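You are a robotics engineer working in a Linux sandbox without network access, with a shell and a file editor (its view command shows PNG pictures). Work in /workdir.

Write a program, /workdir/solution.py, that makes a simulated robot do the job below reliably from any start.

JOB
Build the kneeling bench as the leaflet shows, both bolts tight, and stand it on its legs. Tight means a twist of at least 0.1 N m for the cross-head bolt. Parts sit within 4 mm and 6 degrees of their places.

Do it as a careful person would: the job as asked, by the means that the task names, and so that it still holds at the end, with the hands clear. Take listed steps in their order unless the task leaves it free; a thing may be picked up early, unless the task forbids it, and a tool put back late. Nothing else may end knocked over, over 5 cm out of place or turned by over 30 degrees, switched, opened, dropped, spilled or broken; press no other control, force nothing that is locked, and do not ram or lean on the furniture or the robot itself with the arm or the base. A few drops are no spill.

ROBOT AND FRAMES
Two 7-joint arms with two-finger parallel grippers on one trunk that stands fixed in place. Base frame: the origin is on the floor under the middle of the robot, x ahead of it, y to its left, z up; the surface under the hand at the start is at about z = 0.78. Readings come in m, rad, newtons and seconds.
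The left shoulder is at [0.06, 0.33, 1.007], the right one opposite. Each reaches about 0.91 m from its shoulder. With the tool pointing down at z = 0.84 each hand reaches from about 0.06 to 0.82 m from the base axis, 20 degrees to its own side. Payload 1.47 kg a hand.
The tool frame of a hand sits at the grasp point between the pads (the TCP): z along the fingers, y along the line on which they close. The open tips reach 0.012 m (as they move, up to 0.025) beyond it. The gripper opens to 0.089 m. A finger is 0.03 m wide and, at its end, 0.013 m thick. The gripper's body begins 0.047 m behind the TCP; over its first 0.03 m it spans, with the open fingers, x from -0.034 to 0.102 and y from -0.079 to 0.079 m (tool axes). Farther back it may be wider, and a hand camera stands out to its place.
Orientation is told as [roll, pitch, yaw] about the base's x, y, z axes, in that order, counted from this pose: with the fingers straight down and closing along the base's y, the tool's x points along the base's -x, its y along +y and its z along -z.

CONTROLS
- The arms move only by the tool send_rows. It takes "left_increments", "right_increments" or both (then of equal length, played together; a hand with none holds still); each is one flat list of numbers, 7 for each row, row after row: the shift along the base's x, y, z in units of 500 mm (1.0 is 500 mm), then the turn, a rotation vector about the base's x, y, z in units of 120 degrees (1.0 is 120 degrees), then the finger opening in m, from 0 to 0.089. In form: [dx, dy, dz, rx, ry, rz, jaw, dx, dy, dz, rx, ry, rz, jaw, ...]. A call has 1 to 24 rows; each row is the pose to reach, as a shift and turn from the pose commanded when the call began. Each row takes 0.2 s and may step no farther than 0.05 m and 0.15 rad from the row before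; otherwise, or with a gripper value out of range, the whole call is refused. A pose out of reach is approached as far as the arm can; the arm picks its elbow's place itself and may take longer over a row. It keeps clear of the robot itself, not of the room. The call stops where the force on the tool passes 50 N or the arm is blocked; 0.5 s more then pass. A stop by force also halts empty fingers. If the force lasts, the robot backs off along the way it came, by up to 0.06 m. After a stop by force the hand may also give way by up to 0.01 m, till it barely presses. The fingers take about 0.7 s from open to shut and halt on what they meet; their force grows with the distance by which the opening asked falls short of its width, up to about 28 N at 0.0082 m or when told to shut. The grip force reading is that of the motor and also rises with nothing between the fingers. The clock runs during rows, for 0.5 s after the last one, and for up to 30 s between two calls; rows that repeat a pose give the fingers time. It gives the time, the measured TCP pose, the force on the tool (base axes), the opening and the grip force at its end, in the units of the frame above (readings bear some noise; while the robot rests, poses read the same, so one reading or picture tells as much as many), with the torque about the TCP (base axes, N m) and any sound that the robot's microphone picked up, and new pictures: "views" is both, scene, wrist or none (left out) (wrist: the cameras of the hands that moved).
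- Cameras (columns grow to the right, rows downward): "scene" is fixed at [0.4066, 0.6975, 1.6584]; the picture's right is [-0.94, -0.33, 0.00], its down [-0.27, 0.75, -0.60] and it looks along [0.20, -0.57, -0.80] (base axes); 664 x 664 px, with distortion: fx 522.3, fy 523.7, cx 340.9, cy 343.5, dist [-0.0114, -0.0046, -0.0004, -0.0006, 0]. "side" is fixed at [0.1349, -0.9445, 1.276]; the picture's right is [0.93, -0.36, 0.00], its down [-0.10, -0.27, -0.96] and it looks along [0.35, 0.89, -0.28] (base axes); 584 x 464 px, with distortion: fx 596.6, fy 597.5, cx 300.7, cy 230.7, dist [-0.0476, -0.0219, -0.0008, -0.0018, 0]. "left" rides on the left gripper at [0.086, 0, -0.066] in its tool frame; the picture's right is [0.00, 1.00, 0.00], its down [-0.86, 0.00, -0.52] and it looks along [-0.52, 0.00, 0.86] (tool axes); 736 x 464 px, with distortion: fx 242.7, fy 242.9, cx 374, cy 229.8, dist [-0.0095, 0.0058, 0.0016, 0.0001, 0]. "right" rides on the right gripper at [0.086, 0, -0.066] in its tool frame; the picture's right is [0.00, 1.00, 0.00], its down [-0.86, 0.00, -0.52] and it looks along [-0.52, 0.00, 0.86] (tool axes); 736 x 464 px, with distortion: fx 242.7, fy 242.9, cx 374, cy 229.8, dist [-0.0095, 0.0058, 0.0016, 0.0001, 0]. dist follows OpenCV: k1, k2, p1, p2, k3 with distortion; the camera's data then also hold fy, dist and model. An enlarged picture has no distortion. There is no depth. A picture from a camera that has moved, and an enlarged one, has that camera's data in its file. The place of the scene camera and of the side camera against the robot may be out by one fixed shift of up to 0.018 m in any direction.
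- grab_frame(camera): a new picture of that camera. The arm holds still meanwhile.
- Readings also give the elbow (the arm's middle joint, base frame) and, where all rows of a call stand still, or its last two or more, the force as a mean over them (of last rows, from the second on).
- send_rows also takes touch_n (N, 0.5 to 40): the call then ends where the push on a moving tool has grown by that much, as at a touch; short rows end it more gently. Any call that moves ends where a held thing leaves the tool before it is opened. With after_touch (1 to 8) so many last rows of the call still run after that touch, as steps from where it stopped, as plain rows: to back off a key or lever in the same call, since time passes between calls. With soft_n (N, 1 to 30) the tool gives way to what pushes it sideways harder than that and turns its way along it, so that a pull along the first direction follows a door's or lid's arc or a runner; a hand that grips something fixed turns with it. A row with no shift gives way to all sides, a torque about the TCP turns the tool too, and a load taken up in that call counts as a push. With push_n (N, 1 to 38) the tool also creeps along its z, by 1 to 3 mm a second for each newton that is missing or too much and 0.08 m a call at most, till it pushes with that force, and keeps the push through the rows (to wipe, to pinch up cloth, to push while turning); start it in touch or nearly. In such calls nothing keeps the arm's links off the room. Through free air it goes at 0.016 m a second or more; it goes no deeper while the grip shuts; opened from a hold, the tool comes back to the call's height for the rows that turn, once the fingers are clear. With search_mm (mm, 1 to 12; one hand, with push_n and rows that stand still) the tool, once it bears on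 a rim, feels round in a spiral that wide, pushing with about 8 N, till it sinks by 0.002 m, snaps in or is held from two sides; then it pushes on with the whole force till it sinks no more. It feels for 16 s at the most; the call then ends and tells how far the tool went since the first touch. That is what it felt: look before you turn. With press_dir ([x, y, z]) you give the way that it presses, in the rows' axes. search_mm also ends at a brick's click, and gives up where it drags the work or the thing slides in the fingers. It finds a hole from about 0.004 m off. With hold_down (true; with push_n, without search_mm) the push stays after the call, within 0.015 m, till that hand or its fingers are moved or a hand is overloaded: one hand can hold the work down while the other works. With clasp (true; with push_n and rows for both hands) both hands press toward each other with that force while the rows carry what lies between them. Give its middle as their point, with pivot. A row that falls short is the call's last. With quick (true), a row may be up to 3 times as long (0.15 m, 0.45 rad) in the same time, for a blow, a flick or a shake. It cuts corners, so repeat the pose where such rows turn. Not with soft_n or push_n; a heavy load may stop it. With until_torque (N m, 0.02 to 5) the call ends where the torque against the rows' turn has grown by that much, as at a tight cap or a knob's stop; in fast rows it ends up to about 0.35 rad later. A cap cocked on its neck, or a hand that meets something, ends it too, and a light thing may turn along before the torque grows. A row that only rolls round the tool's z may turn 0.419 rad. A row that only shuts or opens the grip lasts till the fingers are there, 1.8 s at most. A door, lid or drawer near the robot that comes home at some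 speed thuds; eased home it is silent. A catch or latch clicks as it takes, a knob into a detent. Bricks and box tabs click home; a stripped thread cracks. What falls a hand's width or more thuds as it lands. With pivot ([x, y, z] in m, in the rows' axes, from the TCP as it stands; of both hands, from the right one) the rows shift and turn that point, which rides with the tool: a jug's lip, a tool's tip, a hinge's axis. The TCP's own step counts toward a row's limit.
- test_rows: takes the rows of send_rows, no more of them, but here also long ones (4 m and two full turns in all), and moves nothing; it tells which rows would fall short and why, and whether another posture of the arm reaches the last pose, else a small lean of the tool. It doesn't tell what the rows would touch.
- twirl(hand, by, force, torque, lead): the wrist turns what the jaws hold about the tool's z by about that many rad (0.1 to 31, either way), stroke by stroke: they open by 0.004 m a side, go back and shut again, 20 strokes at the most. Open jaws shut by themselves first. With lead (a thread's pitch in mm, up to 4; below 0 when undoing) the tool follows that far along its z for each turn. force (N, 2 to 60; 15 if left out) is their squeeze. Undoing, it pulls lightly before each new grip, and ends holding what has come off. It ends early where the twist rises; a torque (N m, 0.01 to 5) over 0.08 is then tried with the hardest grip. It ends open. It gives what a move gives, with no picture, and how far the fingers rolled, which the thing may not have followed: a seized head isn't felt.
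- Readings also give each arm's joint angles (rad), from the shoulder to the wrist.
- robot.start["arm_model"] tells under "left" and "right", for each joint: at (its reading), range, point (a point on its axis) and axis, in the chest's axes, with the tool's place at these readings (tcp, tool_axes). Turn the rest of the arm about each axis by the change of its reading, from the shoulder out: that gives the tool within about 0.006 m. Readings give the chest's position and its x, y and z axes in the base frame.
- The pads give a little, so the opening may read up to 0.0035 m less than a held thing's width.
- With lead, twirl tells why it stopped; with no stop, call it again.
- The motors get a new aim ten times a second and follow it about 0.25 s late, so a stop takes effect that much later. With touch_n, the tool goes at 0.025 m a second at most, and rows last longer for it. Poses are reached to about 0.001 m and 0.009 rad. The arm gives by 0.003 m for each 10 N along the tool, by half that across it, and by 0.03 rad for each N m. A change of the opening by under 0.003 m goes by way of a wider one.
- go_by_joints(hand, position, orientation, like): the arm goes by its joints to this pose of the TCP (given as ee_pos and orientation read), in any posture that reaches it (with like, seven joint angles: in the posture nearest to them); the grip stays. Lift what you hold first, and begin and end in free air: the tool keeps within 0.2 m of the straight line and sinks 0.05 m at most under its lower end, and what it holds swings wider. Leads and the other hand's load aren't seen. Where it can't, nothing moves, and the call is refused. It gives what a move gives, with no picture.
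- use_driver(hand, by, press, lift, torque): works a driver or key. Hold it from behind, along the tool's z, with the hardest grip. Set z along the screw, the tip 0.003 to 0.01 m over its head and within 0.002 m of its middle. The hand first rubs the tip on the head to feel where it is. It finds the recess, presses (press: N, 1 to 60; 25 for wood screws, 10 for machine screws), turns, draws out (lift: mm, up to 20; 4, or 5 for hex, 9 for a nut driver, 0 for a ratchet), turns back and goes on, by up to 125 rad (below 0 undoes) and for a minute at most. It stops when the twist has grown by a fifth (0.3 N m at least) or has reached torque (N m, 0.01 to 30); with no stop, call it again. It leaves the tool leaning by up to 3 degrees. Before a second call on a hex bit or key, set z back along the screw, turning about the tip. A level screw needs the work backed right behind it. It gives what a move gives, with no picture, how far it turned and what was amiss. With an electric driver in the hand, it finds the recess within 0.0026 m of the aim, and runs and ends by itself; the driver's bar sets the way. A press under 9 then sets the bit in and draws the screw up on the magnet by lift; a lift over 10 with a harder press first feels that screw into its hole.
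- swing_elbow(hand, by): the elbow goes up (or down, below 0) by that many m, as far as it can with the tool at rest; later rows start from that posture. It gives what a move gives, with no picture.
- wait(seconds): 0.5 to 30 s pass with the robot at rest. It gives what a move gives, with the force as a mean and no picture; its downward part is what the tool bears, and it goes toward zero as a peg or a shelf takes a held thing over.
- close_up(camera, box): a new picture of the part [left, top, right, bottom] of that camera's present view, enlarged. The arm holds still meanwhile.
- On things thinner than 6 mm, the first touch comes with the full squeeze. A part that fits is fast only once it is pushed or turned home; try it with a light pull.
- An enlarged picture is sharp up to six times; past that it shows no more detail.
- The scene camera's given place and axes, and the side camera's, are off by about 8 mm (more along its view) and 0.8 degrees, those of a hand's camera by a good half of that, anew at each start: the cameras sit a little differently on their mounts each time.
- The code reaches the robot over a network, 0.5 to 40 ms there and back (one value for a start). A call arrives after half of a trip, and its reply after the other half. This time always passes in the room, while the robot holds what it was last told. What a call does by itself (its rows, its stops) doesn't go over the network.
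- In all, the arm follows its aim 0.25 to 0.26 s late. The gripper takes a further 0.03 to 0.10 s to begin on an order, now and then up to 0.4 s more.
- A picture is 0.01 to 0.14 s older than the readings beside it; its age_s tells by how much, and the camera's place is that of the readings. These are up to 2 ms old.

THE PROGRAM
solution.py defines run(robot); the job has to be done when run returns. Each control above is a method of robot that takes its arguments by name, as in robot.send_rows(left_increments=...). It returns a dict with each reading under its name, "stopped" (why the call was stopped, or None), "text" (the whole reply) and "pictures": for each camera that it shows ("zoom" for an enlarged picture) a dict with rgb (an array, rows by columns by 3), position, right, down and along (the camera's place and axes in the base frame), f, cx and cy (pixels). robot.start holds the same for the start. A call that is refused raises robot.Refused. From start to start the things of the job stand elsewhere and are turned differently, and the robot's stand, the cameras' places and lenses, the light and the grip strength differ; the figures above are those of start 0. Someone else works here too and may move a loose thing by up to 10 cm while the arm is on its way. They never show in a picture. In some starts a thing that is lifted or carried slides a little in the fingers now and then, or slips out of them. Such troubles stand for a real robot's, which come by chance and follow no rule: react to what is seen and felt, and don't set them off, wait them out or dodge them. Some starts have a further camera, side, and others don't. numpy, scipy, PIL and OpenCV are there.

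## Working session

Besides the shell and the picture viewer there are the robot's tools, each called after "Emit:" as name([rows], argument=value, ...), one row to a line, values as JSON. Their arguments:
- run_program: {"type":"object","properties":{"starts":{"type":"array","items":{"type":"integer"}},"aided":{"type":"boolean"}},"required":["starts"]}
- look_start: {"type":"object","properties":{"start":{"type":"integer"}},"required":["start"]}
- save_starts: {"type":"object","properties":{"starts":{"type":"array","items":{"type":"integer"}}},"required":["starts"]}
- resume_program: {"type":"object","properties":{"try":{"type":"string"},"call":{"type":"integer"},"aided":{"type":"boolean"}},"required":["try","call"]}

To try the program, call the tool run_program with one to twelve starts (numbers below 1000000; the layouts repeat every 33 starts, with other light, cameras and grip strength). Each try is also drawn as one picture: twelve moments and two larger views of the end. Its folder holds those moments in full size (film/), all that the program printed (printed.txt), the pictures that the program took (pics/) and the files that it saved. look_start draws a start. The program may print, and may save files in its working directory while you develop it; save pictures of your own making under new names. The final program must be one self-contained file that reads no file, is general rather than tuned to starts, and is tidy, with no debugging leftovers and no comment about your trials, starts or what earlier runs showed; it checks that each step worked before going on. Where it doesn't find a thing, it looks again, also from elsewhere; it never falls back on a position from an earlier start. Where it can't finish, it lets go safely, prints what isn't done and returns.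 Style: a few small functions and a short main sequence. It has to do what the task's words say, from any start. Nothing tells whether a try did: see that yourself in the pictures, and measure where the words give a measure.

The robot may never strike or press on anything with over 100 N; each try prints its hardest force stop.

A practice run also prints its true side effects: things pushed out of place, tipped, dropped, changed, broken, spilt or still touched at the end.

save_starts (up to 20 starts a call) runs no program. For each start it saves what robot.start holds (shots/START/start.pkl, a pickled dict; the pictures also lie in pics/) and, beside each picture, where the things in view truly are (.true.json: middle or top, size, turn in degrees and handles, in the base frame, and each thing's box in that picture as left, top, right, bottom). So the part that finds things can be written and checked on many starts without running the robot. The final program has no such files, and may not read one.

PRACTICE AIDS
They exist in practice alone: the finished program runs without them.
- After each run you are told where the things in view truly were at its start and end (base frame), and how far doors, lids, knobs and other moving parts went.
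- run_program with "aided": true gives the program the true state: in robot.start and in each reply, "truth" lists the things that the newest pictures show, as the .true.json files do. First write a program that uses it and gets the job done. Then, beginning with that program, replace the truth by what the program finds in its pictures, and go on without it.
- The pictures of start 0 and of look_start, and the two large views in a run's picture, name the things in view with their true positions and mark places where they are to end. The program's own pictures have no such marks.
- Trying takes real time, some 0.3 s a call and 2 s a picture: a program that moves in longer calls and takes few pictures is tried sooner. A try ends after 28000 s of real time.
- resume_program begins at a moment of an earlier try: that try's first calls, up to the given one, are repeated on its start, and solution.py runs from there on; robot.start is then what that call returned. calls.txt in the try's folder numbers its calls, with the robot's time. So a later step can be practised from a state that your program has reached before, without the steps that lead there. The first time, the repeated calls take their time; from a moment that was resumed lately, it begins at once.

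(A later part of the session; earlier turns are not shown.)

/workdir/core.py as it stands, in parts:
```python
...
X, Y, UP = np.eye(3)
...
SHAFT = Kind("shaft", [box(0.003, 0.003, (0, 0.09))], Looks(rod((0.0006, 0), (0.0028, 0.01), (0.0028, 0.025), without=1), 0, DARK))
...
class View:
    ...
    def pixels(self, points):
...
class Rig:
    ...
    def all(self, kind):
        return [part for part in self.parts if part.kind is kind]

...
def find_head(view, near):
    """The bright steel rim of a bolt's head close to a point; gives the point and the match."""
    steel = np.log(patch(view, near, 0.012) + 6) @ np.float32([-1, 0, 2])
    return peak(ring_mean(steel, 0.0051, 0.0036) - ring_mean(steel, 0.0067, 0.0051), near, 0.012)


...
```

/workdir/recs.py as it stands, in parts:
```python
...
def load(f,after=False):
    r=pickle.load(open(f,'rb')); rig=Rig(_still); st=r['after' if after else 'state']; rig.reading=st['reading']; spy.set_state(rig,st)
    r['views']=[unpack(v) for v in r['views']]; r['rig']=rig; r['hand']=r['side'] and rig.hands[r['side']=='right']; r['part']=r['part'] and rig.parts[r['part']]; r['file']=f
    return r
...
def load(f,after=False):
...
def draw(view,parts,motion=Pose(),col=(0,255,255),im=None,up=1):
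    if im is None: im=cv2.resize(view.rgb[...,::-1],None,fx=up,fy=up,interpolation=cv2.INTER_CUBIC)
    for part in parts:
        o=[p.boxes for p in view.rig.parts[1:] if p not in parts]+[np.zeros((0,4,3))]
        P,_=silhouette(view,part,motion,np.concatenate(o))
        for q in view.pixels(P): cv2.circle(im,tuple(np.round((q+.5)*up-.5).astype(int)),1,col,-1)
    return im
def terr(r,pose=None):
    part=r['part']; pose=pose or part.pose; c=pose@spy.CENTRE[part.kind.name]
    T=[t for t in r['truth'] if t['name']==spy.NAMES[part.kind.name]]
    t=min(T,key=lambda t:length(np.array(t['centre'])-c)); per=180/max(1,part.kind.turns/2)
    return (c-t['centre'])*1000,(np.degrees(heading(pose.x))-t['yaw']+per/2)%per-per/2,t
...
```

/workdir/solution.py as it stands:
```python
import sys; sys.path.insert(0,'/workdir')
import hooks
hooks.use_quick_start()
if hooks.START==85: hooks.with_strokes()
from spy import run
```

```bash
cd /workdir && head -12 runs/046_start108/printed.txt | cut -c1-160; awk '/sight driver/,0' runs/046_start108/log.txt | grep -v "touch_n': 3}" | cut -c1-200 | head -150
```

```text
#44 held driver moved 0.0 err [1.5 1.4 2.9] yaw 45.1/48.0 tilt 0.4/0 q [0.69, 0.69] max 0.69
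#45 bit driver moved 12.4 err [2.1 1.5 2.8] yaw 45.3/46.0 tilt 0.3/0 q [0.45] max 0.45
#46 bolt driver moved 12.4 err [2.1 1.5 2.8] yaw 45.3/46.0 tilt 0.3/0 q [] max 0
#47 held driver moved 2.4 err [-1.9 -0.7  3. ] yaw -134.8/-135.0 tilt 1.8/0 q [0.58, 0.59] max 0.7
#48 bit driver moved 11.5 err [-1.4 -2.1  3.4] yaw -134.8/-135.0 tilt 1.0/0 q [0.5] max 0.5
#49 bolt driver moved 11.5 err [-1.4 -2.1  3.4] yaw -134.8/-135.0 tilt 1.0/0 q [] max 0
#50 held driver moved 3.1 err [-1.1 -1.7  4.6] yaw -135.1/-135.0 tilt 2.2/1 q [0.59, 0.59] max 0.68
#51 bit driver moved 9.3 err [-3.3 -2.6  5.1] yaw -135.2/-135.0 tilt 0.4/1 q [0.51] max 0.51
#52 bolt bolt moved 7.9 err [ 2.1  2.2 -6.9] yaw 88.2/47.0 tilt 0.0/0 q [] max 0
#52 bolt driver moved 9.3 err [-3.3 -2.6  5.1] yaw -135.2/-135.0 tilt 0.4/1 q [] max 0
#53 held driver moved 2.2 err [ 2.  -0.7  3.2] yaw -23.8/-24.0 tilt 0.9/2 q [0.54, 0.6] max 0.72
#54 bit driver moved 10.7 err [ 3.3 -1.2  4. ] yaw -23.8/-24.0 tilt 1.1/2 q [0.52] max 0.52
324 459.1 #41 sight driver moved 1.4 err [1.  1.1 0. ] yaw 38.8/35.0 tilt 0.0/1 q [0.52] max 0.52 
327 464.7      l {'touch_n': 6} [0.503, 0.451, 0.9489] F [0.4, -0.2, -0.2] M [0.04, -0.03, 0.0] jaw 0.0436
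330 467.2 close_on left driver [0.5056 0.4523 0.9472] lean 0.00 roll 0.4 q7 0.4 jaw 0.028
333 469.9 #42 held driver moved 2.2 err [1.8 1.5 1.7] yaw 38.7/36.0 tilt 0.7/1 q [0.65, 0.65] max 0.7 
336 476.9 #43 stays seat moved 0.0 err [0.5 1.2 0. ] yaw 88.2/-92.0 tilt 0.0/0 q [0.59, 0.59] max 0.59 
338 476.9 #44 held driver moved 0.0 err [1.5 1.4 2.9] yaw 45.1/48.0 tilt 0.4/0 q [0.69, 0.69] max 0.69 
344 481.8 #45 bit driver moved 12.4 err [2.1 1.5 2.8] yaw 45.3/46.0 tilt 0.3/0 q [0.45] max 0.45 
344 481.8 #46 bolt bolt moved 3.1 err [-1.1  0.1 -2.7] yaw 88.2/-28.0 tilt 0.0/0 q [] max 0 fitted
344 481.8 #46 bolt driver moved 12.4 err [2.1 1.5 2.8] yaw 45.3/46.0 tilt 0.3/0 q [] max 0 
347 489.3      l {'push_n': 12, 'until_torque': 0.12} [0.4305, 0.0241, 0.9984] F [-0.6, 1.8, 10.5] M [0.23, 0.03, 0.03] jaw 0.0268
353 500.0      l {'push_n': 12, 'until_torque': 0.12} [0.4309, 0.0238, 0.998] F [-0.3, 2.7, 11.9] M [0.33, 0.09, 0.0] jaw 0.0268
359 510.3      l {'push_n': 12, 'until_torque': 0.12} [0.4299, 0.0245, 1.0009] F [1.0, 0.9, 10.6] M [0.19, -0.01, 0.02] jaw 0.0268
365 520.9      l {'push_n': 12, 'until_torque': 0.12} [0.4309, 0.0229, 1.0002] F [-1.3, 2.0, 11.1] M [0.35, 0.24, 0.0] jaw 0.0268
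369 530.1      l {'push_n': 12, 'until_torque': 0.12} [0.4307, 0.024, 0.9997] F [-0.6, 1.3, 12.2] M [0.17, 0.04, -0.01] jaw 0.0268
371 532.4 screw left [0.4286 0.0245 1.0235] lean 0.01 roll -1.7 q7 -1.6 jaw 0.0268
373 532.4 #47 held driver moved 2.4 err [-1.9 -0.7  3. ] yaw -134.8/-135.0 tilt 1.8/0 q [0.58, 0.59] max 0.7 
379 537.0 #48 bit driver moved 11.5 err [-1.4 -2.1  3.4] yaw -134.8/-135.0 tilt 1.0/0 q [0.5] max 0.5 
379 537.0 #49 bolt bolt moved 3.1 err [ 1.5  1.  -2.1] yaw 88.2/156.0 tilt 0.0/0 q [] max 0 fitted
379 537.0 #49 bolt driver moved 11.5 err [-1.4 -2.1  3.4] yaw -134.8/-135.0 tilt 1.0/0 q [] max 0 
384 548.3      l {'push_n': 12, 'until_torque': 0.12} [0.4323, 0.0235, 0.9983] F [-3.0, -0.9, 11.7] M [0.02, 0.52, -0.02] jaw 0.0268
390 558.8      l {'push_n': 12, 'until_torque': 0.12} [0.4328, 0.0256, 0.9991] F [-3.1, -0.6, 11.9] M [-0.06, 0.49, -0.01] jaw 0.0272
396 569.5      l {'push_n': 12, 'until_torque': 0.12} [0.4312, 0.0243, 0.9984] F [-2.4, -0.5, 10.7] M [0.06, 0.62, 0.01] jaw 0.0273
402 580.0      l {'push_n': 12, 'until_torque': 0.12} [0.4315, 0.0245, 0.9977] F [-3.4, 0.1, 10.1] M [0.07, 0.47, 0.02] jaw 0.0266
408 590.8      l {'push_n': 12, 'until_torque': 0.12} [0.4332, 0.0251, 0.9972] F [-2.6, -0.2, 11.6] M [0.01, 0.54, 0.01] jaw 0.0266
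414 602.8      l {'push_n': 12, 'until_torque': 0.12} [0.432, 0.0242, 0.9969] F [-3.0, -0.4, 11.1] M [0.04, 0.5, 0.03] jaw 0.0266
420 613.3      l {'push_n': 12, 'until_torque': 0.12} [0.433, 0.024, 0.9978] F [-2.3, -0.5, 11.9] M [-0.08, 0.45, -0.03] jaw 0.0264
422 615.5 screw left [0.4339 0.027  1.0257] lean 0.01 roll -1.7 q7 -1.7 jaw 0.0264
424 615.5 #50 held driver moved 3.1 err [-1.1 -1.7  4.6] yaw -135.1/-135.0 tilt 2.2/1 q [0.59, 0.59] max 0.68 
430 620.1 #51 bit driver moved 9.3 err [-3.3 -2.6  5.1] yaw -135.2/-135.0 tilt 0.4/1 q [0.51] max 0.51 
430 620.1 #52 bolt bolt moved 7.9 err [ 2.1  2.2 -6.9] yaw 88.2/47.0 tilt 0.0/0 q [] max 0 fitted
430 620.1 #52 bolt driver moved 9.3 err [-3.3 -2.6  5.1] yaw -135.2/-135.0 tilt 0.4/1 q [] max 0 
435 630.1      l {'push_n': 12, 'until_torque': 0.12} [0.4293, 0.023, 0.9973] F [0.7, 0.9, -0.4] M [0.01, 0.0, 0.0] jaw 0.0264 stopped in row 7 (left hand): the torque grew by the amount asked; the co
436 631.5      l {'push_n': 12} [0.4296, 0.023, 0.9973] F [-2.3, 1.5, 12.8] M [0.3, 0.33, 0.12] jaw 0.0264
437 632.8      l {'push_n': 12} [0.4298, 0.0232, 0.9973] F [-2.4, 2.4, 10.7] M [0.26, 0.32, 0.13] jaw 0.0264
438 634.1      l {'push_n': 12} [0.43, 0.023, 0.9974] F [-1.0, 1.2, 10.9] M [0.22, 0.32, 0.13] jaw 0.0264
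439 635.4      l {'push_n': 12} [0.4297, 0.0234, 0.9974] F [-1.0, 1.0, 11.0] M [0.17, 0.23, 0.18] jaw 0.0264
440 636.7      l {'push_n': 12} [0.4298, 0.0235, 0.9974] F [-1.0, 1.3, 11.6] M [0.16, 0.25, 0.2] jaw 0.0264
441 638.0      l {'push_n': 12} [0.4301, 0.0235, 0.9976] F [-1.8, 1.7, 11.1] M [0.14, 0.21, 0.25] jaw 0.0264
442 639.3      l {'push_n': 12} [0.4301, 0.0234, 0.9976] F [-0.9, 1.0, 11.5] M [0.19, 0.2, -0.06] jaw 0.0264
442 639.3 draw_tight left [0.4301 0.0234 0.9976] lean 0.02 roll 0.3 q7 0.3 jaw 0.0264
444 641.0 screw left [0.4292 0.0246 1.0201] lean 0.02 roll 0.3 q7 0.3 jaw 0.0264
446 641.0 #53 held driver moved 2.2 err [ 2.  -0.7  3.2] yaw -23.8/-24.0 tilt 0.9/2 q [0.54, 0.6] max 0.72 
452 645.4 #54 bit driver moved 10.7 err [ 3.3 -1.2  4. ] yaw -23.8/-24.0 tilt 1.1/2 q [0.52] max 0.52 
452 645.4 #55 bolt bolt moved 6.8 err [0.3 0.7 0.5] yaw 88.2/-19.0 tilt 0.0/0 q [] max 0 fitted
452 645.4 #55 bolt driver moved 10.7 err [ 3.3 -1.2  4. ] yaw -23.8/-24.0 tilt 1.1/2 q [] max 0 
452 645.4 drive left bolt [0.4172 0.0292 1.0198] lean 0.03 roll 0.3 q7 0.3 jaw 0.0264
454 645.4 #56 held driver moved 1.5 err [ 2.  -0.6  3.7] yaw -23.8/-24.0 tilt 0.9/2 q [0.56, 0.6] max 0.73 
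457 651.4 #57 stays seat moved 0.0 err [-0.5  1.2  0. ] yaw 88.2/-92.0 tilt 0.0/0 q [0.58, 0.58] max 0.58 
459 651.4 #58 held driver moved 0.0 err [0.6 2.2 3.2] yaw 59.7/60.0 tilt 0.1/3 q [0.7, 0.71] max 0.72 
465 656.5 #59 bit driver moved 10.9 err [2.6 4.1 7.7] yaw 59.6/60.0 tilt 1.3/2 q [0.53] max 0.53 
465 656.5 #60 bolt bolt moved 2.8 err [1.3 0.2 2.6] yaw 88.2/115.0 tilt 0.0/0 q [] max 0 fitted
465 656.5 #60 bolt driver moved 10.9 err [2.6 4.1 7.7] yaw 59.6/60.0 tilt 1.3/2 q [] max 0 
468 663.5      l {'push_n': 12, 'until_torque': 0.12} [0.4381, 0.1952, 1.0096] F [-4.6, -0.5, 10.3] M [-0.01, 0.71, 0.07] jaw 0.0273
473 673.3      l {'push_n': 12, 'until_torque': 0.12} [0.4382, 0.1966, 1.0129] F [-1.5, 0.4, 11.0] M [0.03, 0.26, 0.0] jaw 0.0273
478 683.4      l {'push_n': 12, 'until_torque': 0.12} [0.4381, 0.1948, 1.0124] F [-4.4, 0.2, 11.1] M [0.15, 0.62, -0.03] jaw 0.0273
483 693.2      l {'push_n': 12, 'until_torque': 0.12} [0.4389, 0.1953, 1.0118] F [-3.2, 0.8, 10.8] M [0.03, 0.62, -0.02] jaw 0.0273
488 703.3      l {'push_n': 12, 'until_torque': 0.12} [0.438, 0.1956, 1.0114] F [-3.7, -0.5, 11.7] M [-0.03, 0.49, -0.03] jaw 0.0273
490 705.5 screw left [0.438  0.1961 1.0366] lean 0.01 roll -1.8 q7 -1.8 jaw 0.0273
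492 705.5 #61 held driver moved 5.5 err [-1.7 -3.1  7. ] yaw -120.3/-120.0 tilt 4.2/0 q [0.59, 0.61] max 0.68 
498 709.9 #62 bit driver moved 9.0 err [-2.5 -4.8  6.7] yaw -120.3/-120.0 tilt 2.3/0 q [0.35] max 0.35 
498 709.9 #63 bolt bolt moved 11.0 err [ 2.3  1.6 -6.2] yaw 88.2/-64.0 tilt 0.0/0 q [] max 0 fitted
498 709.9 #63 bolt driver moved 9.0 err [-2.5 -4.8  6.7] yaw -120.3/-120.0 tilt 2.3/0 q [] max 0 
503 723.6      l {'push_n': 12, 'until_torque': 0.12} [0.4401, 0.1976, 1.0076] F [-2.0, -2.7, 10.9] M [-0.25, 0.48, 0.01] jaw 0.0273
509 734.0      l {'push_n': 12, 'until_torque': 0.12} [0.4419, 0.1992, 1.0039] F [-2.7, 0.3, 9.2] M [-0.06, 0.52, 0.02] jaw 0.0273
515 744.4      l {'push_n': 12, 'until_torque': 0.12} [0.4411, 0.1971, 1.0061] F [-3.4, -1.4, 10.4] M [-0.21, 0.58, 0.03] jaw 0.0273
520 756.2      l {'push_n': 12, 'until_torque': 0.12} [0.4416, 0.2003, 0.9991] F [-4.1, -1.1, 10.7] M [-0.52, 0.8, -0.05] jaw 0.0275
521 757.9      l {'push_n': 12, 'until_torque': 0.12} [0.4456, 0.2024, 0.9983] F [-5.1, 0.9, 10.0] M [0.0, 0.89, -0.06] jaw 0.0275
527 768.7      l {'push_n': 12, 'until_torque': 0.12} [0.4422, 0.2, 0.9906] F [0.7, 0.3, -1.4] M [-0.05, -0.25, -0.01] jaw 0.0271 stopped in row 12 (left hand): the torque grew by the amount asked; th
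528 770.1      l {'push_n': 12} [0.4427, 0.2, 0.9724] F [2.1, 1.5, 0.5] M [0.0, -0.34, 0.05] jaw 0.0271
529 771.4      l {'push_n': 12} [0.4441, 0.2015, 0.9695] F [0.9, 1.9, 10.5] M [0.02, -0.24, 0.02] jaw 0.0271
530 772.7      l {'push_n': 12} [0.4447, 0.2018, 0.9694] F [2.1, 2.8, 9.4] M [0.16, -0.39, 0.07] jaw 0.0271
531 774.0      l {'push_n': 12} [0.4449, 0.2026, 0.9692] F [1.2, 1.0, 9.6] M [0.04, -0.53, 0.07] jaw 0.0271
532 775.3      l {'push_n': 12} [0.4463, 0.2035, 0.9691] F [1.2, 2.1, 10.5] M [0.02, -0.46, 0.07] jaw 0.0271
533 776.6      l {'push_n': 12} [0.4467, 0.2041, 0.9692] F [2.5, 2.3, 10.7] M [-0.07, -0.55, 0.05] jaw 0.0271
534 777.9      l {'push_n': 12} [0.4479, 0.2051, 0.9691] F [3.2, 1.4, 9.9] M [0.07, -0.6, 0.08] jaw 0.0271
535 779.2      l {'push_n': 12} [0.4483, 0.2055, 0.969] F [4.5, 1.6, 10.9] M [-0.03, -0.69, 0.11] jaw 0.0271
536 780.6      l {'push_n': 12} [0.4497, 0.2056, 0.9692] F [4.4, 0.4, 10.3] M [-0.14, -0.72, 0.1] jaw 0.0271
537 781.9      l {'push_n': 12} [0.4502, 0.2063, 0.9693] F [3.7, 1.4, 10.6] M [-0.13, -0.81, 0.12] jaw 0.0271
538 783.2      l {'push_n': 12} [0.4499, 0.2063, 0.9692] F [4.2, 1.3, 11.1] M [-0.15, -0.62, 0.1] jaw 0.0271
538 783.2 draw_tight left [0.4499 0.2063 0.9692] lean 0.10 roll -1.5 q7 -1.5 jaw 0.0271
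543 795.8      l {'push_n': 12, 'until_torque': 0.12} [0.4446, 0.1989, 0.9698] F [-0.5, 0.5, 0.2] M [0.0, -0.08, 0.01] jaw 0.0271 stopped in row 17 (left hand): the torque grew by the amount asked; th
544 797.1      l {'push_n': 12} [0.4468, 0.1994, 0.97] F [-1.0, 1.7, 11.0] M [-0.09, 0.09, 0.0] jaw 0.0271
545 798.4      l {'push_n': 12} [0.4472, 0.1992, 0.9699] F [0.1, 0.6, 9.9] M [-0.12, 0.06, 0.0] jaw 0.0271
546 799.7      l {'push_n': 12} [0.4482, 0.1996, 0.9696] F [1.2, 0.4, 11.6] M [-0.29, 0.08, -0.03] jaw 0.0271
547 801.0      l {'push_n': 12} [0.4491, 0.1999, 0.9697] F [1.1, -0.5, 9.5] M [-0.29, -0.16, 0.03] jaw 0.0271
548 802.4      l {'push_n': 12} [0.45, 0.2001, 0.9697] F [1.7, -1.0, 11.1] M [-0.34, -0.15, 0.02] jaw 0.0271
549 803.7      l {'push_n': 12} [0.4514, 0.2003, 0.9694] F [2.9, -2.2, 10.2] M [-0.59, -0.23, 0.05] jaw 0.0271
550 805.0      l {'push_n': 12} [0.4514, 0.2005, 0.9694] F [1.8, -1.2, 10.4] M [-0.61, -0.18, 0.07] jaw 0.0271
551 806.3      l {'push_n': 12} [0.4525, 0.2004, 0.9697] F [1.0, -2.8, 10.5] M [-0.78, -0.22, 0.02] jaw 0.0271
552 807.6      l {'push_n': 12} [0.4534, 0.2002, 0.9696] F [0.6, -2.7, 12.0] M [-0.73, -0.11, 0.05] jaw 0.0271
553 808.9      l {'push_n': 12} [0.4543, 0.2009, 0.9694] F [1.6, -4.3, 12.0] M [-0.87, -0.21, 0.1] jaw 0.0271
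554 810.2      l {'push_n': 12} [0.4539, 0.201, 0.9695] F [1.6, -3.9, 10.2] M [-0.78, -0.2, 0.05] jaw 0.0271
554 810.2 draw_tight left [0.4539 0.201  0.9695] lean 0.09 roll -2.5 q7 -2.5 jaw 0.0271
561 826.1      l {'push_n': 12, 'until_torque': 0.12} [0.4469, 0.1991, 0.9696] F [4.3, 0.2, 11.0] M [-0.24, -0.59, 0.08] jaw 0.0271
567 838.0      l {'push_n': 12, 'until_torque': 0.12} [0.4351, 0.198, 0.9697] F [0.4, 1.4, 0.6] M [0.06, -0.02, 0.05] jaw 0.0271 stopped in row 8 (left hand): the torque grew by the amount asked; the 
568 839.3      l {'push_n': 12} [0.4352, 0.1975, 0.9697] F [-2.9, 1.8, 11.2] M [0.36, 0.39, 0.05] jaw 0.0271
569 840.6      l {'push_n': 12} [0.4351, 0.1985, 0.9697] F [-2.9, 2.3, 10.5] M [0.43, 0.24, 0.05] jaw 0.0271
570 841.9      l {'push_n': 12} [0.4352, 0.1991, 0.9697] F [-3.5, 4.1, 12.6] M [0.64, 0.3, 0.07] jaw 0.0271
571 843.2      l {'push_n': 12} [0.4348, 0.1993, 0.9695] F [-1.6, 1.6, 11.2] M [0.49, 0.04, 0.06] jaw 0.0271
572 844.5      l {'push_n': 12} [0.4351, 0.2001, 0.9694] F [-1.4, 3.1, 11.7] M [0.51, 0.0, 0.08] jaw 0.0271
573 845.9      l {'push_n': 12} [0.4348, 0.2005, 0.9693] F [-1.3, 2.4, 11.7] M [0.54, 0.05, 0.08] jaw 0.0271
574 847.2      l {'push_n': 12} [0.4349, 0.2016, 0.9692] F [-0.6, 3.9, 11.2] M [0.52, -0.09, 0.07] jaw 0.0271
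575 848.5      l {'push_n': 12} [0.4348, 0.2009, 0.969] F [-0.7, 2.4, 9.8] M [0.31, -0.23, 0.08] jaw 0.0271
576 849.8      l {'push_n': 12} [0.435, 0.202, 0.9693] F [0.2, 2.8, 9.4] M [0.45, -0.25, 0.04] jaw 0.0271
577 851.1      l {'push_n': 12} [0.4352, 0.2028, 0.9691] F [0.2, 3.2, 12.0] M [0.51, -0.34, 0.04] jaw 0.0271
577 851.1 draw_tight left [0.4352 0.2028 0.9691] lean 0.08 roll -0.3 q7 -0.3 jaw 0.0271
583 864.6      l {'push_n': 12, 'until_torque': 0.12} [0.4454, 0.1992, 0.9696] F [2.8, -0.6, 10.8] M [-0.29, -0.43, 0.03] jaw 0.0271
585 867.6 screw left [0.4416 0.1996 1.0295] lean 0.05 roll -1.8 q7 -1.8 jaw 0.0271
587 867.6 #64 held driver moved 4.9 err [-1.1 -1.9  5.8] yaw -120.5/-121.0 tilt 3.7/9 q [0.56, 0.62] max 0.7 
593 872.2 #65 bit driver moved 8.4 err [-2.5 -4.8  5.4] yaw -120.5/-121.0 tilt 6.2/9 q [0.43] max 0.43 
593 872.2 #66 bolt bolt moved 11.3 err [14.4  1.6 -5.3] yaw 88.2/115.0 tilt 0.0/0 q [] max 0 fitted
593 872.2 #66 bolt driver moved 8.4 err [-2.5 -4.8  5.4] yaw -120.5/-121.0 tilt 6.2/9 q [] max 0 
598 887.3      l {'push_n': 12, 'until_torque': 0.12} [0.4304, 0.1977, 0.9986] F [-1.3, -0.1, 12.0] M [-0.05, 0.03, 0.03] jaw 0.0271
604 899.1      l {'push_n': 12, 'until_torque': 0.12} [0.4301, 0.1996, 0.9985] F [-2.2, 0.2, 12.3] M [-0.07, 0.17, 0.0] jaw 0.0271
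609 909.0      l {'push_n': 12, 'until_torque': 0.12} [0.4297, 0.1982, 0.9985] F [0.0, -0.4, 11.9] M [-0.06, 0.09, 0.01] jaw 0.0271
614 919.7      l {'push_n': 12, 'until_torque': 0.12} [0.4305, 0.1982, 0.9986] F [-1.3, 0.7, 10.6] M [0.01, 0.09, 0.0] jaw 0.0271
619 930.9      l {'push_n': 12, 'until_torque': 0.12} [0.4312, 0.1998, 0.9988] F [-0.2, 0.1, 9.4] M [0.01, 0.05, 0.0] jaw 0.0271
621 933.1 screw left [0.4285 0.2002 1.0256] lean 0.06 roll -1.7 q7 -1.7 jaw 0.0271
623 933.1 #67 held driver moved 2.9 err [-0.6 -2.9  4.1] yaw -120.3/-120.0 tilt 1.3/3 q [0.54, 0.56] max 0.69 
629 938.2 #68 bit driver moved 9.1 err [-2.8 -4.1  4.1] yaw -120.2/-120.0 tilt 0.6/3 q [0.29] max 0.29 
629 938.2 #69 bolt bolt moved 0.0 err [14.4  1.6 -5.3] yaw 88.2/115.0 tilt 0.0/0 q [] max 0 fitted
629 938.2 #69 bolt driver moved 9.1 err [-2.8 -4.1  4.1] yaw -120.2/-120.0 tilt 0.6/3 q [] max 0 
629 938.2 drive left bolt [0.4346 0.2098 1.0256] lean 0.06 roll -1.7 q7 -1.7 jaw 0.0271
629 938.2 PRINT Trouble with tightening the bolts: the place for the driver's tip is not to be seen
629 938.2 ['run', 'tighten', 'drive', 'sight_bolt', 'meeting']
629 938.2 back_away left [0.4346 0.2098 1.0256] lean 0.06 roll -1.7 q7 -1.7 jaw 0.0271
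629 938.2 back_away right [ 0.2984 -0.4894  1.1492] lean 0.00 roll -0.4 q7 0.9 jaw 0.0232
629 938.2 recover
631 938.2 #70 held driver moved 2.4 err [-1.6 -2.   4. ] yaw -120.2/-120.0 tilt 1.8/3 q [0.55, 0.55] max 0.7 
636 946.6 #71 held driver moved 3.5 err [2.7 1.6 5. ] yaw 23.9/24.0 tilt 0.1/4 q [0.56, 0.68] max 0.69 
642 951.9 #72 bit driver moved 10.3 err [4.8 2.7 4.4] yaw 24.3/24.0 tilt 1.6/4 q [0.57] max 0.57 
643 954.2      l {'touch_n': 7.0} [0.5044, 0.4516, 1.0235] F [0.1, 0.6, -0.4] M [0.01, 0.01, 0.0] jaw 0.0271
644 955.9      l {'touch_n': 3.5} [0.5044, 0.451, 1.0137] F [1.3, 0.6, -1.1] M [0.17, -0.2, 0.02] jaw 0.0271
645 958.4      l {'touch_n': 5} [0.5047, 0.4497, 0.9799] F [-0.1, 1.1, -0.5] M [0.17, -0.02, 0.0] jaw 0.0271 stopped in row 10 (left hand): touch; the commanded pose now
649 963.1      l {'touch_n': 3.5} [0.5054, 0.4506, 1.0123] F [0.0, -1.0, 0.1] M [0.03, 0.01, 0.01] jaw 0.0271
650 966.4      l {'touch_n': 5} [0.5062, 0.4505, 0.961] F [1.3, 0.5, -0.2] M [0.03, 0.02, 0.0] jaw 0.0271 stopped in row 14 (left hand): touch; the commanded pose now
650 966.4 insert left [0.5062 0.4505 0.961 ] lean 0.06 roll 0.1 q7 0.1 jaw 0.0271
652 969.0 let_go left [0.5046 0.4512 1.0365] lean 0.06 roll 0.1 q7 0.1 jaw 0.0436
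654 969.0 #73 sight driver moved 0.5 err [0.9 1.2 0. ] yaw 23.8/23.0 tilt 0.0/0 q [0.54] max 0.54 
654 969.0 put_driver_back
658 971.6 #74 sight driver moved 0.3 err [0.9 1.5 0. ] yaw 38.8/23.0 tilt 0.0/0 q [0.49] max 0.49 
661 977.2      l {'touch_n': 6} [0.5044, 0.452, 0.9502] F [-0.2, 0.2, 1.1] M [0.02, -0.02, 0.02] jaw 0.0433
664 979.6 close_on left driver [0.5055 0.4525 0.9479] lean 0.01 roll 0.4 q7 0.4 jaw 0.0301
667 982.3 #75 held driver moved 2.5 err [1.  0.8 1.9] yaw 38.7/23.0 tilt 0.1/0 q [0.61, 0.6] max 0.66 
670 989.2 #76 stays seat moved 0.0 err [16.5 -1.8  0. ] yaw 88.2/-88.0 tilt 0.0/0 q [0.26, 0.56] max 0.56 
675 992.1 #77 seat seat moved 16.5 err [ 0.  -0.2 -0. ] yaw 91.9/-88.0 tilt 0.0/0 q [0.56] max 0.56 
680 993.5 #78 seat seat moved 0.0 err [ 0.  -0.2 -0. ] yaw 91.9/-88.0 tilt 0.0/0 q [0.51] max 0.51 
680 993.5 #79 inspect seat moved 16.5 err [ 0.  -0.2 -0. ] yaw 91.9/-88.0 tilt 0.0/0 q [] max 0 
684 997.4 #80 held driver moved 0.1 err [-0.2  1.7  2.2] yaw 78.7/64.0 tilt 1.1/0 q [0.66, 0.66] max 0.68 
690 1002.1 #81 bit driver moved 12.1 err [1.2 1.8 2.2] yaw 78.7/64.0 tilt 0.8/0 q [0.52] max 0.52 
```

```bash
cd /workdir && grep -l use_driver runs/*/calls.txt | tr '\n' ' '; echo; grep -rn "use_driver" old/*/*.py old/*.py *.py 2>/dev/null | cut -c1-220 | head -20; ls old
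```

```text
runs/015_start6/calls.txt runs/016_start6/calls.txt runs/017_start6/calls.txt runs/019_start6/calls.txt runs/021_start6/calls.txt 
a_core.py
b_ring.py
dev_v2
src_1644
src_2100
src_electric
src_v1
src_v2
```

```bash
cd /workdir && for r in 015 016 017 019 021; do echo == $r; grep use_driver runs/${r}_start6/calls.txt | cut -c1-200 | head -5; cat runs/${r}_start6/printed.txt | cut -c1-330 | head -14; done; cat runs/015_start6/solution.py | head -50
```

```text
== 015
295 456.1 s use_driver
300 522.9 s use_driver
305 555.5 s use_driver
309 578.1 s use_driver
313 601.5 s use_driver
== 016
206 314.6 s use_driver
211 375.4 s use_driver
== 017
198 297.2 s use_driver
203 352.6 s use_driver
208 377.4 s use_driver
== 019
198 285.1 s use_driver
203 336.6 s use_driver
208 363.3 s use_driver
Traceback (most recent call last):
  File "solution.py", line 20, in run
    swing(h,seat,grip,0,np.radians(92)); zoom(rig,'side',seat.p,200)
    ~~~~~^^^^^^^^^^^^^^^^^^^^^^^^^^^^^^
  File "solution.py", line 12, in swing
    s=h.follow(P[k:k+6]); show(h,'swing'); truth(h.rig,'seat')
  File "/workdir/core.py", line 216, in follow
    reply = self.rig.call("send_rows", **self.rows(poses[:count]), **options)
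  File "/workdir/core.py", line 281, in call
    self.reading = getattr(self.robot, name)(**arguments)
== 021
198 297.2 s use_driver
203 352.6 s use_driver
208 377.4 s use_driver
import sys; sys.path.insert(0,'/workdir')
from dev import *
def run(robot):
    rig,L,R,seat=resume6(robot)
    ax=seat.x
    tp=lambda:[(t['centre'],t['yaw']) for t in rig.robot.grab_frame(camera='scene')['truth'] if 'bolt' in t['name'] and t['centre'][2]>.8]
    H=seat@[-.085,0,.028]; R.jaw=.02
    g=tool_down(H+UP*(.0245+.002),heading(ax)+1.3); R.move(g,.03,spin=R.spin_to(g)); R.settle(g)
    def back():
        R.grip(.02); a=tool_down(g.p,heading(ax)+1.3); d=wrap(tool_yaw(a)-tool_yaw(R.pose)-1.3)+1.3
        R.aim=R.pose; roll(R,-d); R.move(g,.03)
    for k in range(12):
        R.grip(0); s=roll(R,2.6,until_torque=.12); 
        if s: show(R,'early')
        back()
    log(tp())
    tq=.12
    for k in range(9):
        R.follow([R.aim]*5,push_n=3); show(R,'push'); R.grip(0); show(R,'grip')
        try: s=roll(R,2.6,.15,until_torque=tq,push_n=3)
        except robot.Refused as e: log(e); s=roll(R,2.6,.15,until_torque=tq)
        show(R,f'roll {tq}'); log(tp())
        if s and 'left the tool' in s: break
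        if s: tq+=.04
        elif tq>.13: break
        back()
    R.grip(.02); R.look(H,.02); R.shift(UP*.2); park(R)
    D=np.array([.443,.417,.976])
    d=tool_down(D-UP*.03,0); L.jaw=.05; go(L,d,1.1); L.look(); L.grip(0); show(L,'driver'); L.shift(UP*.2,.1)
    T=truth(rig,'cross screwdriver')
    a=tool_down(H+UP*(.004+.16+.006),-1.2); L.move(a.at_height(1.15),spin=L.spin_to(a)); L.move(a,.1); L.settle(a); L.look(H,.03); T=truth(rig,'cross screwdriver'); zoom(rig,'side',H+UP*.03,50)
    for tq in (.1,.15,.2,.3,.5):
        rig.call('use_driver',hand='left',by=3.,press=10.,lift=4.,torque=tq); show(L,f'drv {tq}'); log(tp()); L.aim=L.pose
        L.shift(UP*.008,.03); L.move(a,.05,spin=L.spin_to(a))
```

```bash
cd /workdir && ls runs/015_start6 runs/016_start6; for r in 015 016 017; do echo == $r; grep -h -A3 -E "drv|driver" runs/${r}_start6/log.txt | cut -c1-420 | head -24; done
```

```text
runs/015_start6:
calls.txt
film.png
log.txt
printed.txt
solution.py

runs/016_start6:
calls.txt
film.png
log.txt
printed.txt
solution.py
== 015
driver l 381.1 [0.4432, 0.4169, 0.9458] [-0.002, -0.002, 3.14] F [0.11, 0.05, 0.07] M [-0.01, -0.02, 0.01] jaw 0.0271 27.9 q [ 0.6 -0.3 -0.7  2.3 -0.2  1.1 -0. ]
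   TRUTH [('iver', [0.443, 0.417, 1.082], 1.0, 1), ('iver', [0.36, 0.415, 0.939], 1.0, 0), ('haft', [0.359, 0.416, 0.835], None, None)]
   TRUTH [('iver', [0.361, -0.022, 0.933], -68.0, 1), ('iver', [0.36, 0.415, 0.939], 1.0, 0)]
drv 0.1 l 456.1 [0.3668, -0.0091, 0.9914] [-0.009, 0.028, -0.045] F [0.4, 0.2, -0.4] M [-0.01, 0.01, -0.02] jaw 0.0268 27.7 q [ 0.8 -0.   0.1  2.   0.   1.2 -2.4] turned: 1.937
[([0.361, -0.023, 0.812], -161.0)]
drv 0.15 l 522.9 [0.3709, -0.0184, 0.9921] [-0.002, 0.026, -0.051] F [0.0, 0.3, -0.3] M [-0.01, 0.0, 0.01] jaw 0.0268 28.2 q [ 0.6 -0.   0.2  2.   0.   1.2 -2.4] turned: 1.937
[([0.36, -0.023, 0.812], -161.0)]
drv 0.2 l 555.5 [0.3601, -0.0193, 0.988] [0.002, 0.024, 1.648] F [-0.6, -0.4, 0.0] M [-0.01, 0.09, -0.01] jaw 0.0268 28.3 q [ 0.6 -0.1  0.3  2.   0.   1.1 -0.7] turned: 0.332 stopped: the twist has grown
[([0.36, -0.023, 0.812], -175.0)]
drv 0.3 l 578.1 [0.3596, -0.0192, 0.9882] [-0.007, 0.026, 1.389] F [0.5, 0.0, -0.6] M [0.02, -0.02, 0.01] jaw 0.0268 27.6 q [ 0.6 -0.1  0.3  2.1  0.   1.1 -0.9] turned: 0.908 stopped: the twist has grown
[([0.36, -0.023, 0.812], 171.0)]
drv 0.5 l 601.5 [0.3607, -0.0194, 0.9879] [-0.011, 0.028, 0.988] F [-0.6, 0.4, 0.0] M [-0.01, 0.01, 0.04] jaw 0.0268 28.0 q [ 0.5 -0.1  0.3  2.   0.   1.1 -1.3] turned: 0.908 stopped: the twist has grown
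[([0.36, -0.023, 0.812], 152.0)]
== 016
driver l 249.4 [0.3599, 0.4154, 0.976] [0.001, 0.002, 1.584] F [0.09, 0.15, -0.03] M [-0.01, 0.0, 0.01] jaw 0.0418 27.9 q [ 0.9 -1.  -0.9  2.5 -0.7  1.5 -1.1]
[-0.15  0.28 -3.26]
[([0.361, -0.023, 0.818], 177.0, 0), ([0.36, 0.415, 1.133], 1.0, 0)]
[([0.361, -0.023, 0.818], 177.0, 0), ([0.361, -0.023, 0.997], 1.0, 0)]
drv l 314.6 [0.3602, -0.0238, 1.011] [-0.008, 0.009, 1.59] F [0.5, -1.0, -4.9] M [-0.07, -0.05, 0.01] jaw 0.0418 27.6 q [ 1.2 -0.1 -0.3  2.  -0.   1.2 -0.7] turned: 0.0 stopped: it turns freely and follows no thread
[([0.361, -0.023, 0.812], 173.0, 0), ([0.36, -0.024, 0.982], 1.0, 1)]
drv l 375.4 [0.3582, -0.0227, 1.0038] [-0.011, 0.014, 1.586] F [-1.2, 0.5, -2.9] M [-0.03, 0.01, -0.04] jaw 0.0418 28.5 q [ 1.1 -0.1 -0.3  2.  -0.   1.2 -0.7] turned: 0.0 stopped: it turns freely and follows no thread
[([0.36, -0.022, 0.812], 171.0, 0), ([0.359, -0.022, 0.983], 1.0, 1)]
back l 389.2 [0.3591, 0.4157, 0.9732] [0.0, 0.007, 1.587] F [0.4, -1.9, -4.3] M [-0.2, 0.0, 0.04] jaw 0.0418 27.6 q [ 0.8 -0.9 -0.8  2.5 -0.6  1.4 -1.2]
[([0.36, -0.022, 0.812], 171.0, 0), ([0.363, 0.414, 0.939], 0.0, 2)]
== 017
driver l 246.6 [0.3594, 0.4154, 0.9622] [-0.003, 0.003, -3.121] F [-0.02, -0.08, 0.16] M [0.0, 0.02, 0.0] jaw 0.042 27.8 q [ 0.5 -0.7 -0.6  2.5 -0.4  1.2  0.1]
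[([0.361, -0.023, 0.818], 177.0, 0), ([0.36, 0.415, 1.139], 1.0, 0), ([0.36, 0.416, 1.035], 0.1, None)]
[([0.361, -0.023, 0.818], 177.0, 0), ([0.36, -0.022, 0.996], 1.0, 0), ([0.359, -0.022, 0.892], 0.1, None)]
drv l 297.2 [0.3596, -0.0226, 1.0043] [0.0, 0.011, -3.122] F [0.4, -0.3, -3.1] M [-0.01, -0.01, 0.01] jaw 0.042 27.5 q [ 0.7 -0.1  0.1  2.  -0.   1.2  0.9] turned: 0.0 stopped: it turns freely and follows no thread
[([0.361, -0.023, 0.812], -179.0, 0), ([0.359, -0.022, 0.984], 1.0, 0), ([0.36, -0.022, 0.88], -5501.1, None)]
drv l 352.6 [0.3619, -0.0214, 1.0041] [0.005, 0.0, -3.117] F [0.5, 0.0, -3.0] M [-0.02, 0.01, -0.03] jaw 0.042 28.1 q [ 0.7 -0.   0.2  2.   0.   1.2  0.9] stops so far: 1, the hardest at 50 N stopped: the force on the tool passed its limit at 50 N (the readings are from after the stop); the commanded pose is now the measured one turned: 0.0 stopped: it turns freely and follows no thread
[([0.36, -0.022, 0.812], 178.0, 0), ([0.361, -0.021, 0.984], 1.0, 1), ([0.36, -0.022, 0.88], -9737.8, None)]
drv l 377.4 [0.3601, -0.0224, 1.0035] [-0.005, 0.003, -3.124] F [0.5, 0.4, -3.4] M [-0.01, 0.0, -0.02] jaw 0.042 28.6 q [ 0.7 -0.   0.2  2.   0.   1.2  0.9] stops so far: 2, the hardest at 50 N stopped: the force on the tool passed its limit at 50 N (the readings are from after the stop); the commanded pose is now the measured one turned: 0.0
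[([0.359, -0.022, 0.812], 178.0, 0), ([0.359, -0.022, 0.983], 1.0, 0), ([0.359, -0.022, 0.879], -10793.0, None)]
back l 393.5 [0.3598, 0.4161, 0.9596] [0.0, 0.002, -3.126] F [-0.4, 0.2, -1.9] M [-0.03, 0.0, 0.0] jaw 0.042 28.1 q [ 0.4 -0.7 -0.6  2.6 -0.4  1.2  0.1] stops so far: 2, the hardest at 50 N stopped in row 17 (left hand): touch
[([0.359, -0.022, 0.812], 178.0, 0), ([0.361, 0.416, 0.939], 1.0, 1), ([0.359, 0.416, 0.835], -10811.4, None)]
```

```bash
cd /workdir && cat mont.py; cat > t_x.py <<'EOF'
from recs import *
rows=[]
for f in ['046_start85/rec/044','046_start85/rec/050','046_start85/rec/060','046_start108/rec/052','046_start108/rec/069','046_start104/rec/062']:
    r=load(glob.glob('runs/'+f+'*')[0],True); rig=r['rig']; b=r['part']; row=[]
    t=terr(r)[2]; top=np.array(t['centre'])+UP*.0195
    for v in r['views']:
        im=draw(v,rig.all(SHAFT)) if v is r['views'][-1] else v.rgb[...,::-1].copy()
        p,m=find_head(v,top); print(f[-12:],((p-top)*1000).round(1),round(m,2),end=' | ')
        cv2.circle(im,tuple(v.pixels(p).round().astype(int)),3,(0,0,255),-1)
        row.append(cv2.resize(im,None,fx=.62,fy=.62,interpolation=cv2.INTER_AREA))
    print(); rows.append(np.hstack(row))
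cv2.imwrite('pics/m.png',np.vstack(rows))
EOF
OMP_NUM_THREADS=1 python t_x.py
```

```text
import sys,glob,cv2,numpy as np
def mont(files,out='/workdir/pics/m.png',cols=3,w=600):
    ims=[]
    for f in files:
        im=cv2.imread(f) if isinstance(f,str) else f
        s=min(w/im.shape[1], w*464/736/im.shape[0]) if im.shape[1]>1.3*im.shape[0] else w/im.shape[1]
        im=cv2.resize(im,None,fx=s,fy=s,interpolation=cv2.INTER_AREA)
        if isinstance(f,str): cv2.putText(im,f.split('/')[-1][:-4],(4,16),0,.5,(0,255,255),1)
        ims.append(im)
    H=max(i.shape[0] for i in ims); rows=-(-len(ims)//cols)
    M=np.zeros((H*rows,w*cols,3),np.uint8)
    for k,i in enumerate(ims): M[k//cols*H:k//cols*H+i.shape[0],k%cols*w:k%cols*w+min(w,i.shape[1])]=i[:,:w]
    cv2.imwrite(out,M)
if __name__=='__main__':
    run=sorted(glob.glob(f'/workdir/runs/{sys.argv[1]}*'))[-1]
    fs=[sorted(glob.glob(f'{run}/pics/{int(n):03d}_*.png'))[0] for n in sys.argv[4:]]
    mont(fs,cols=int(sys.argv[2]),w=int(sys.argv[3]))
rt85/rec/044 [ 0.2 -0.3  0. ] 0.97 | rt85/rec/044 [0.6 0.  0. ] 0.53 | rt85/rec/044 [ 0.5 -0.1  0. ] 0.47 | 
rt85/rec/050 [-1.9 12.1  0. ] 0.12 | rt85/rec/050 [-6.2 10.4  0. ] 0.14 | rt85/rec/050 [-2.6 12.1  0. ] 0.15 | 
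rt85/rec/060 [-12.2  -3.5   0. ] 0.14 | rt85/rec/060 [  8.8 -12.2   0. ] 0.36 | rt85/rec/060 [  6.7 -12.2   0. ] 0.4 | 
t108/rec/052 [ 1.2 -0.4  0. ] 0.87 | t108/rec/052 [-0.4  1.4  0. ] 0.74 | t108/rec/052 [0.4 0.4 0. ] 0.75 | 
t108/rec/069 [ 1.6 -0.5  0. ] 1.32 | t108/rec/069 [ 0.  -0.4  0. ] 1.09 | t108/rec/069 [ 0.5 -0.3  0. ] 1.23 | 
t104/rec/062 [1.  0.5 0. ] 1.32 | t104/rec/062 [-0.2  0.1  0. ] 0.99 | t104/rec/062 [0.4 0.5 0. ] 1.15 | 
```

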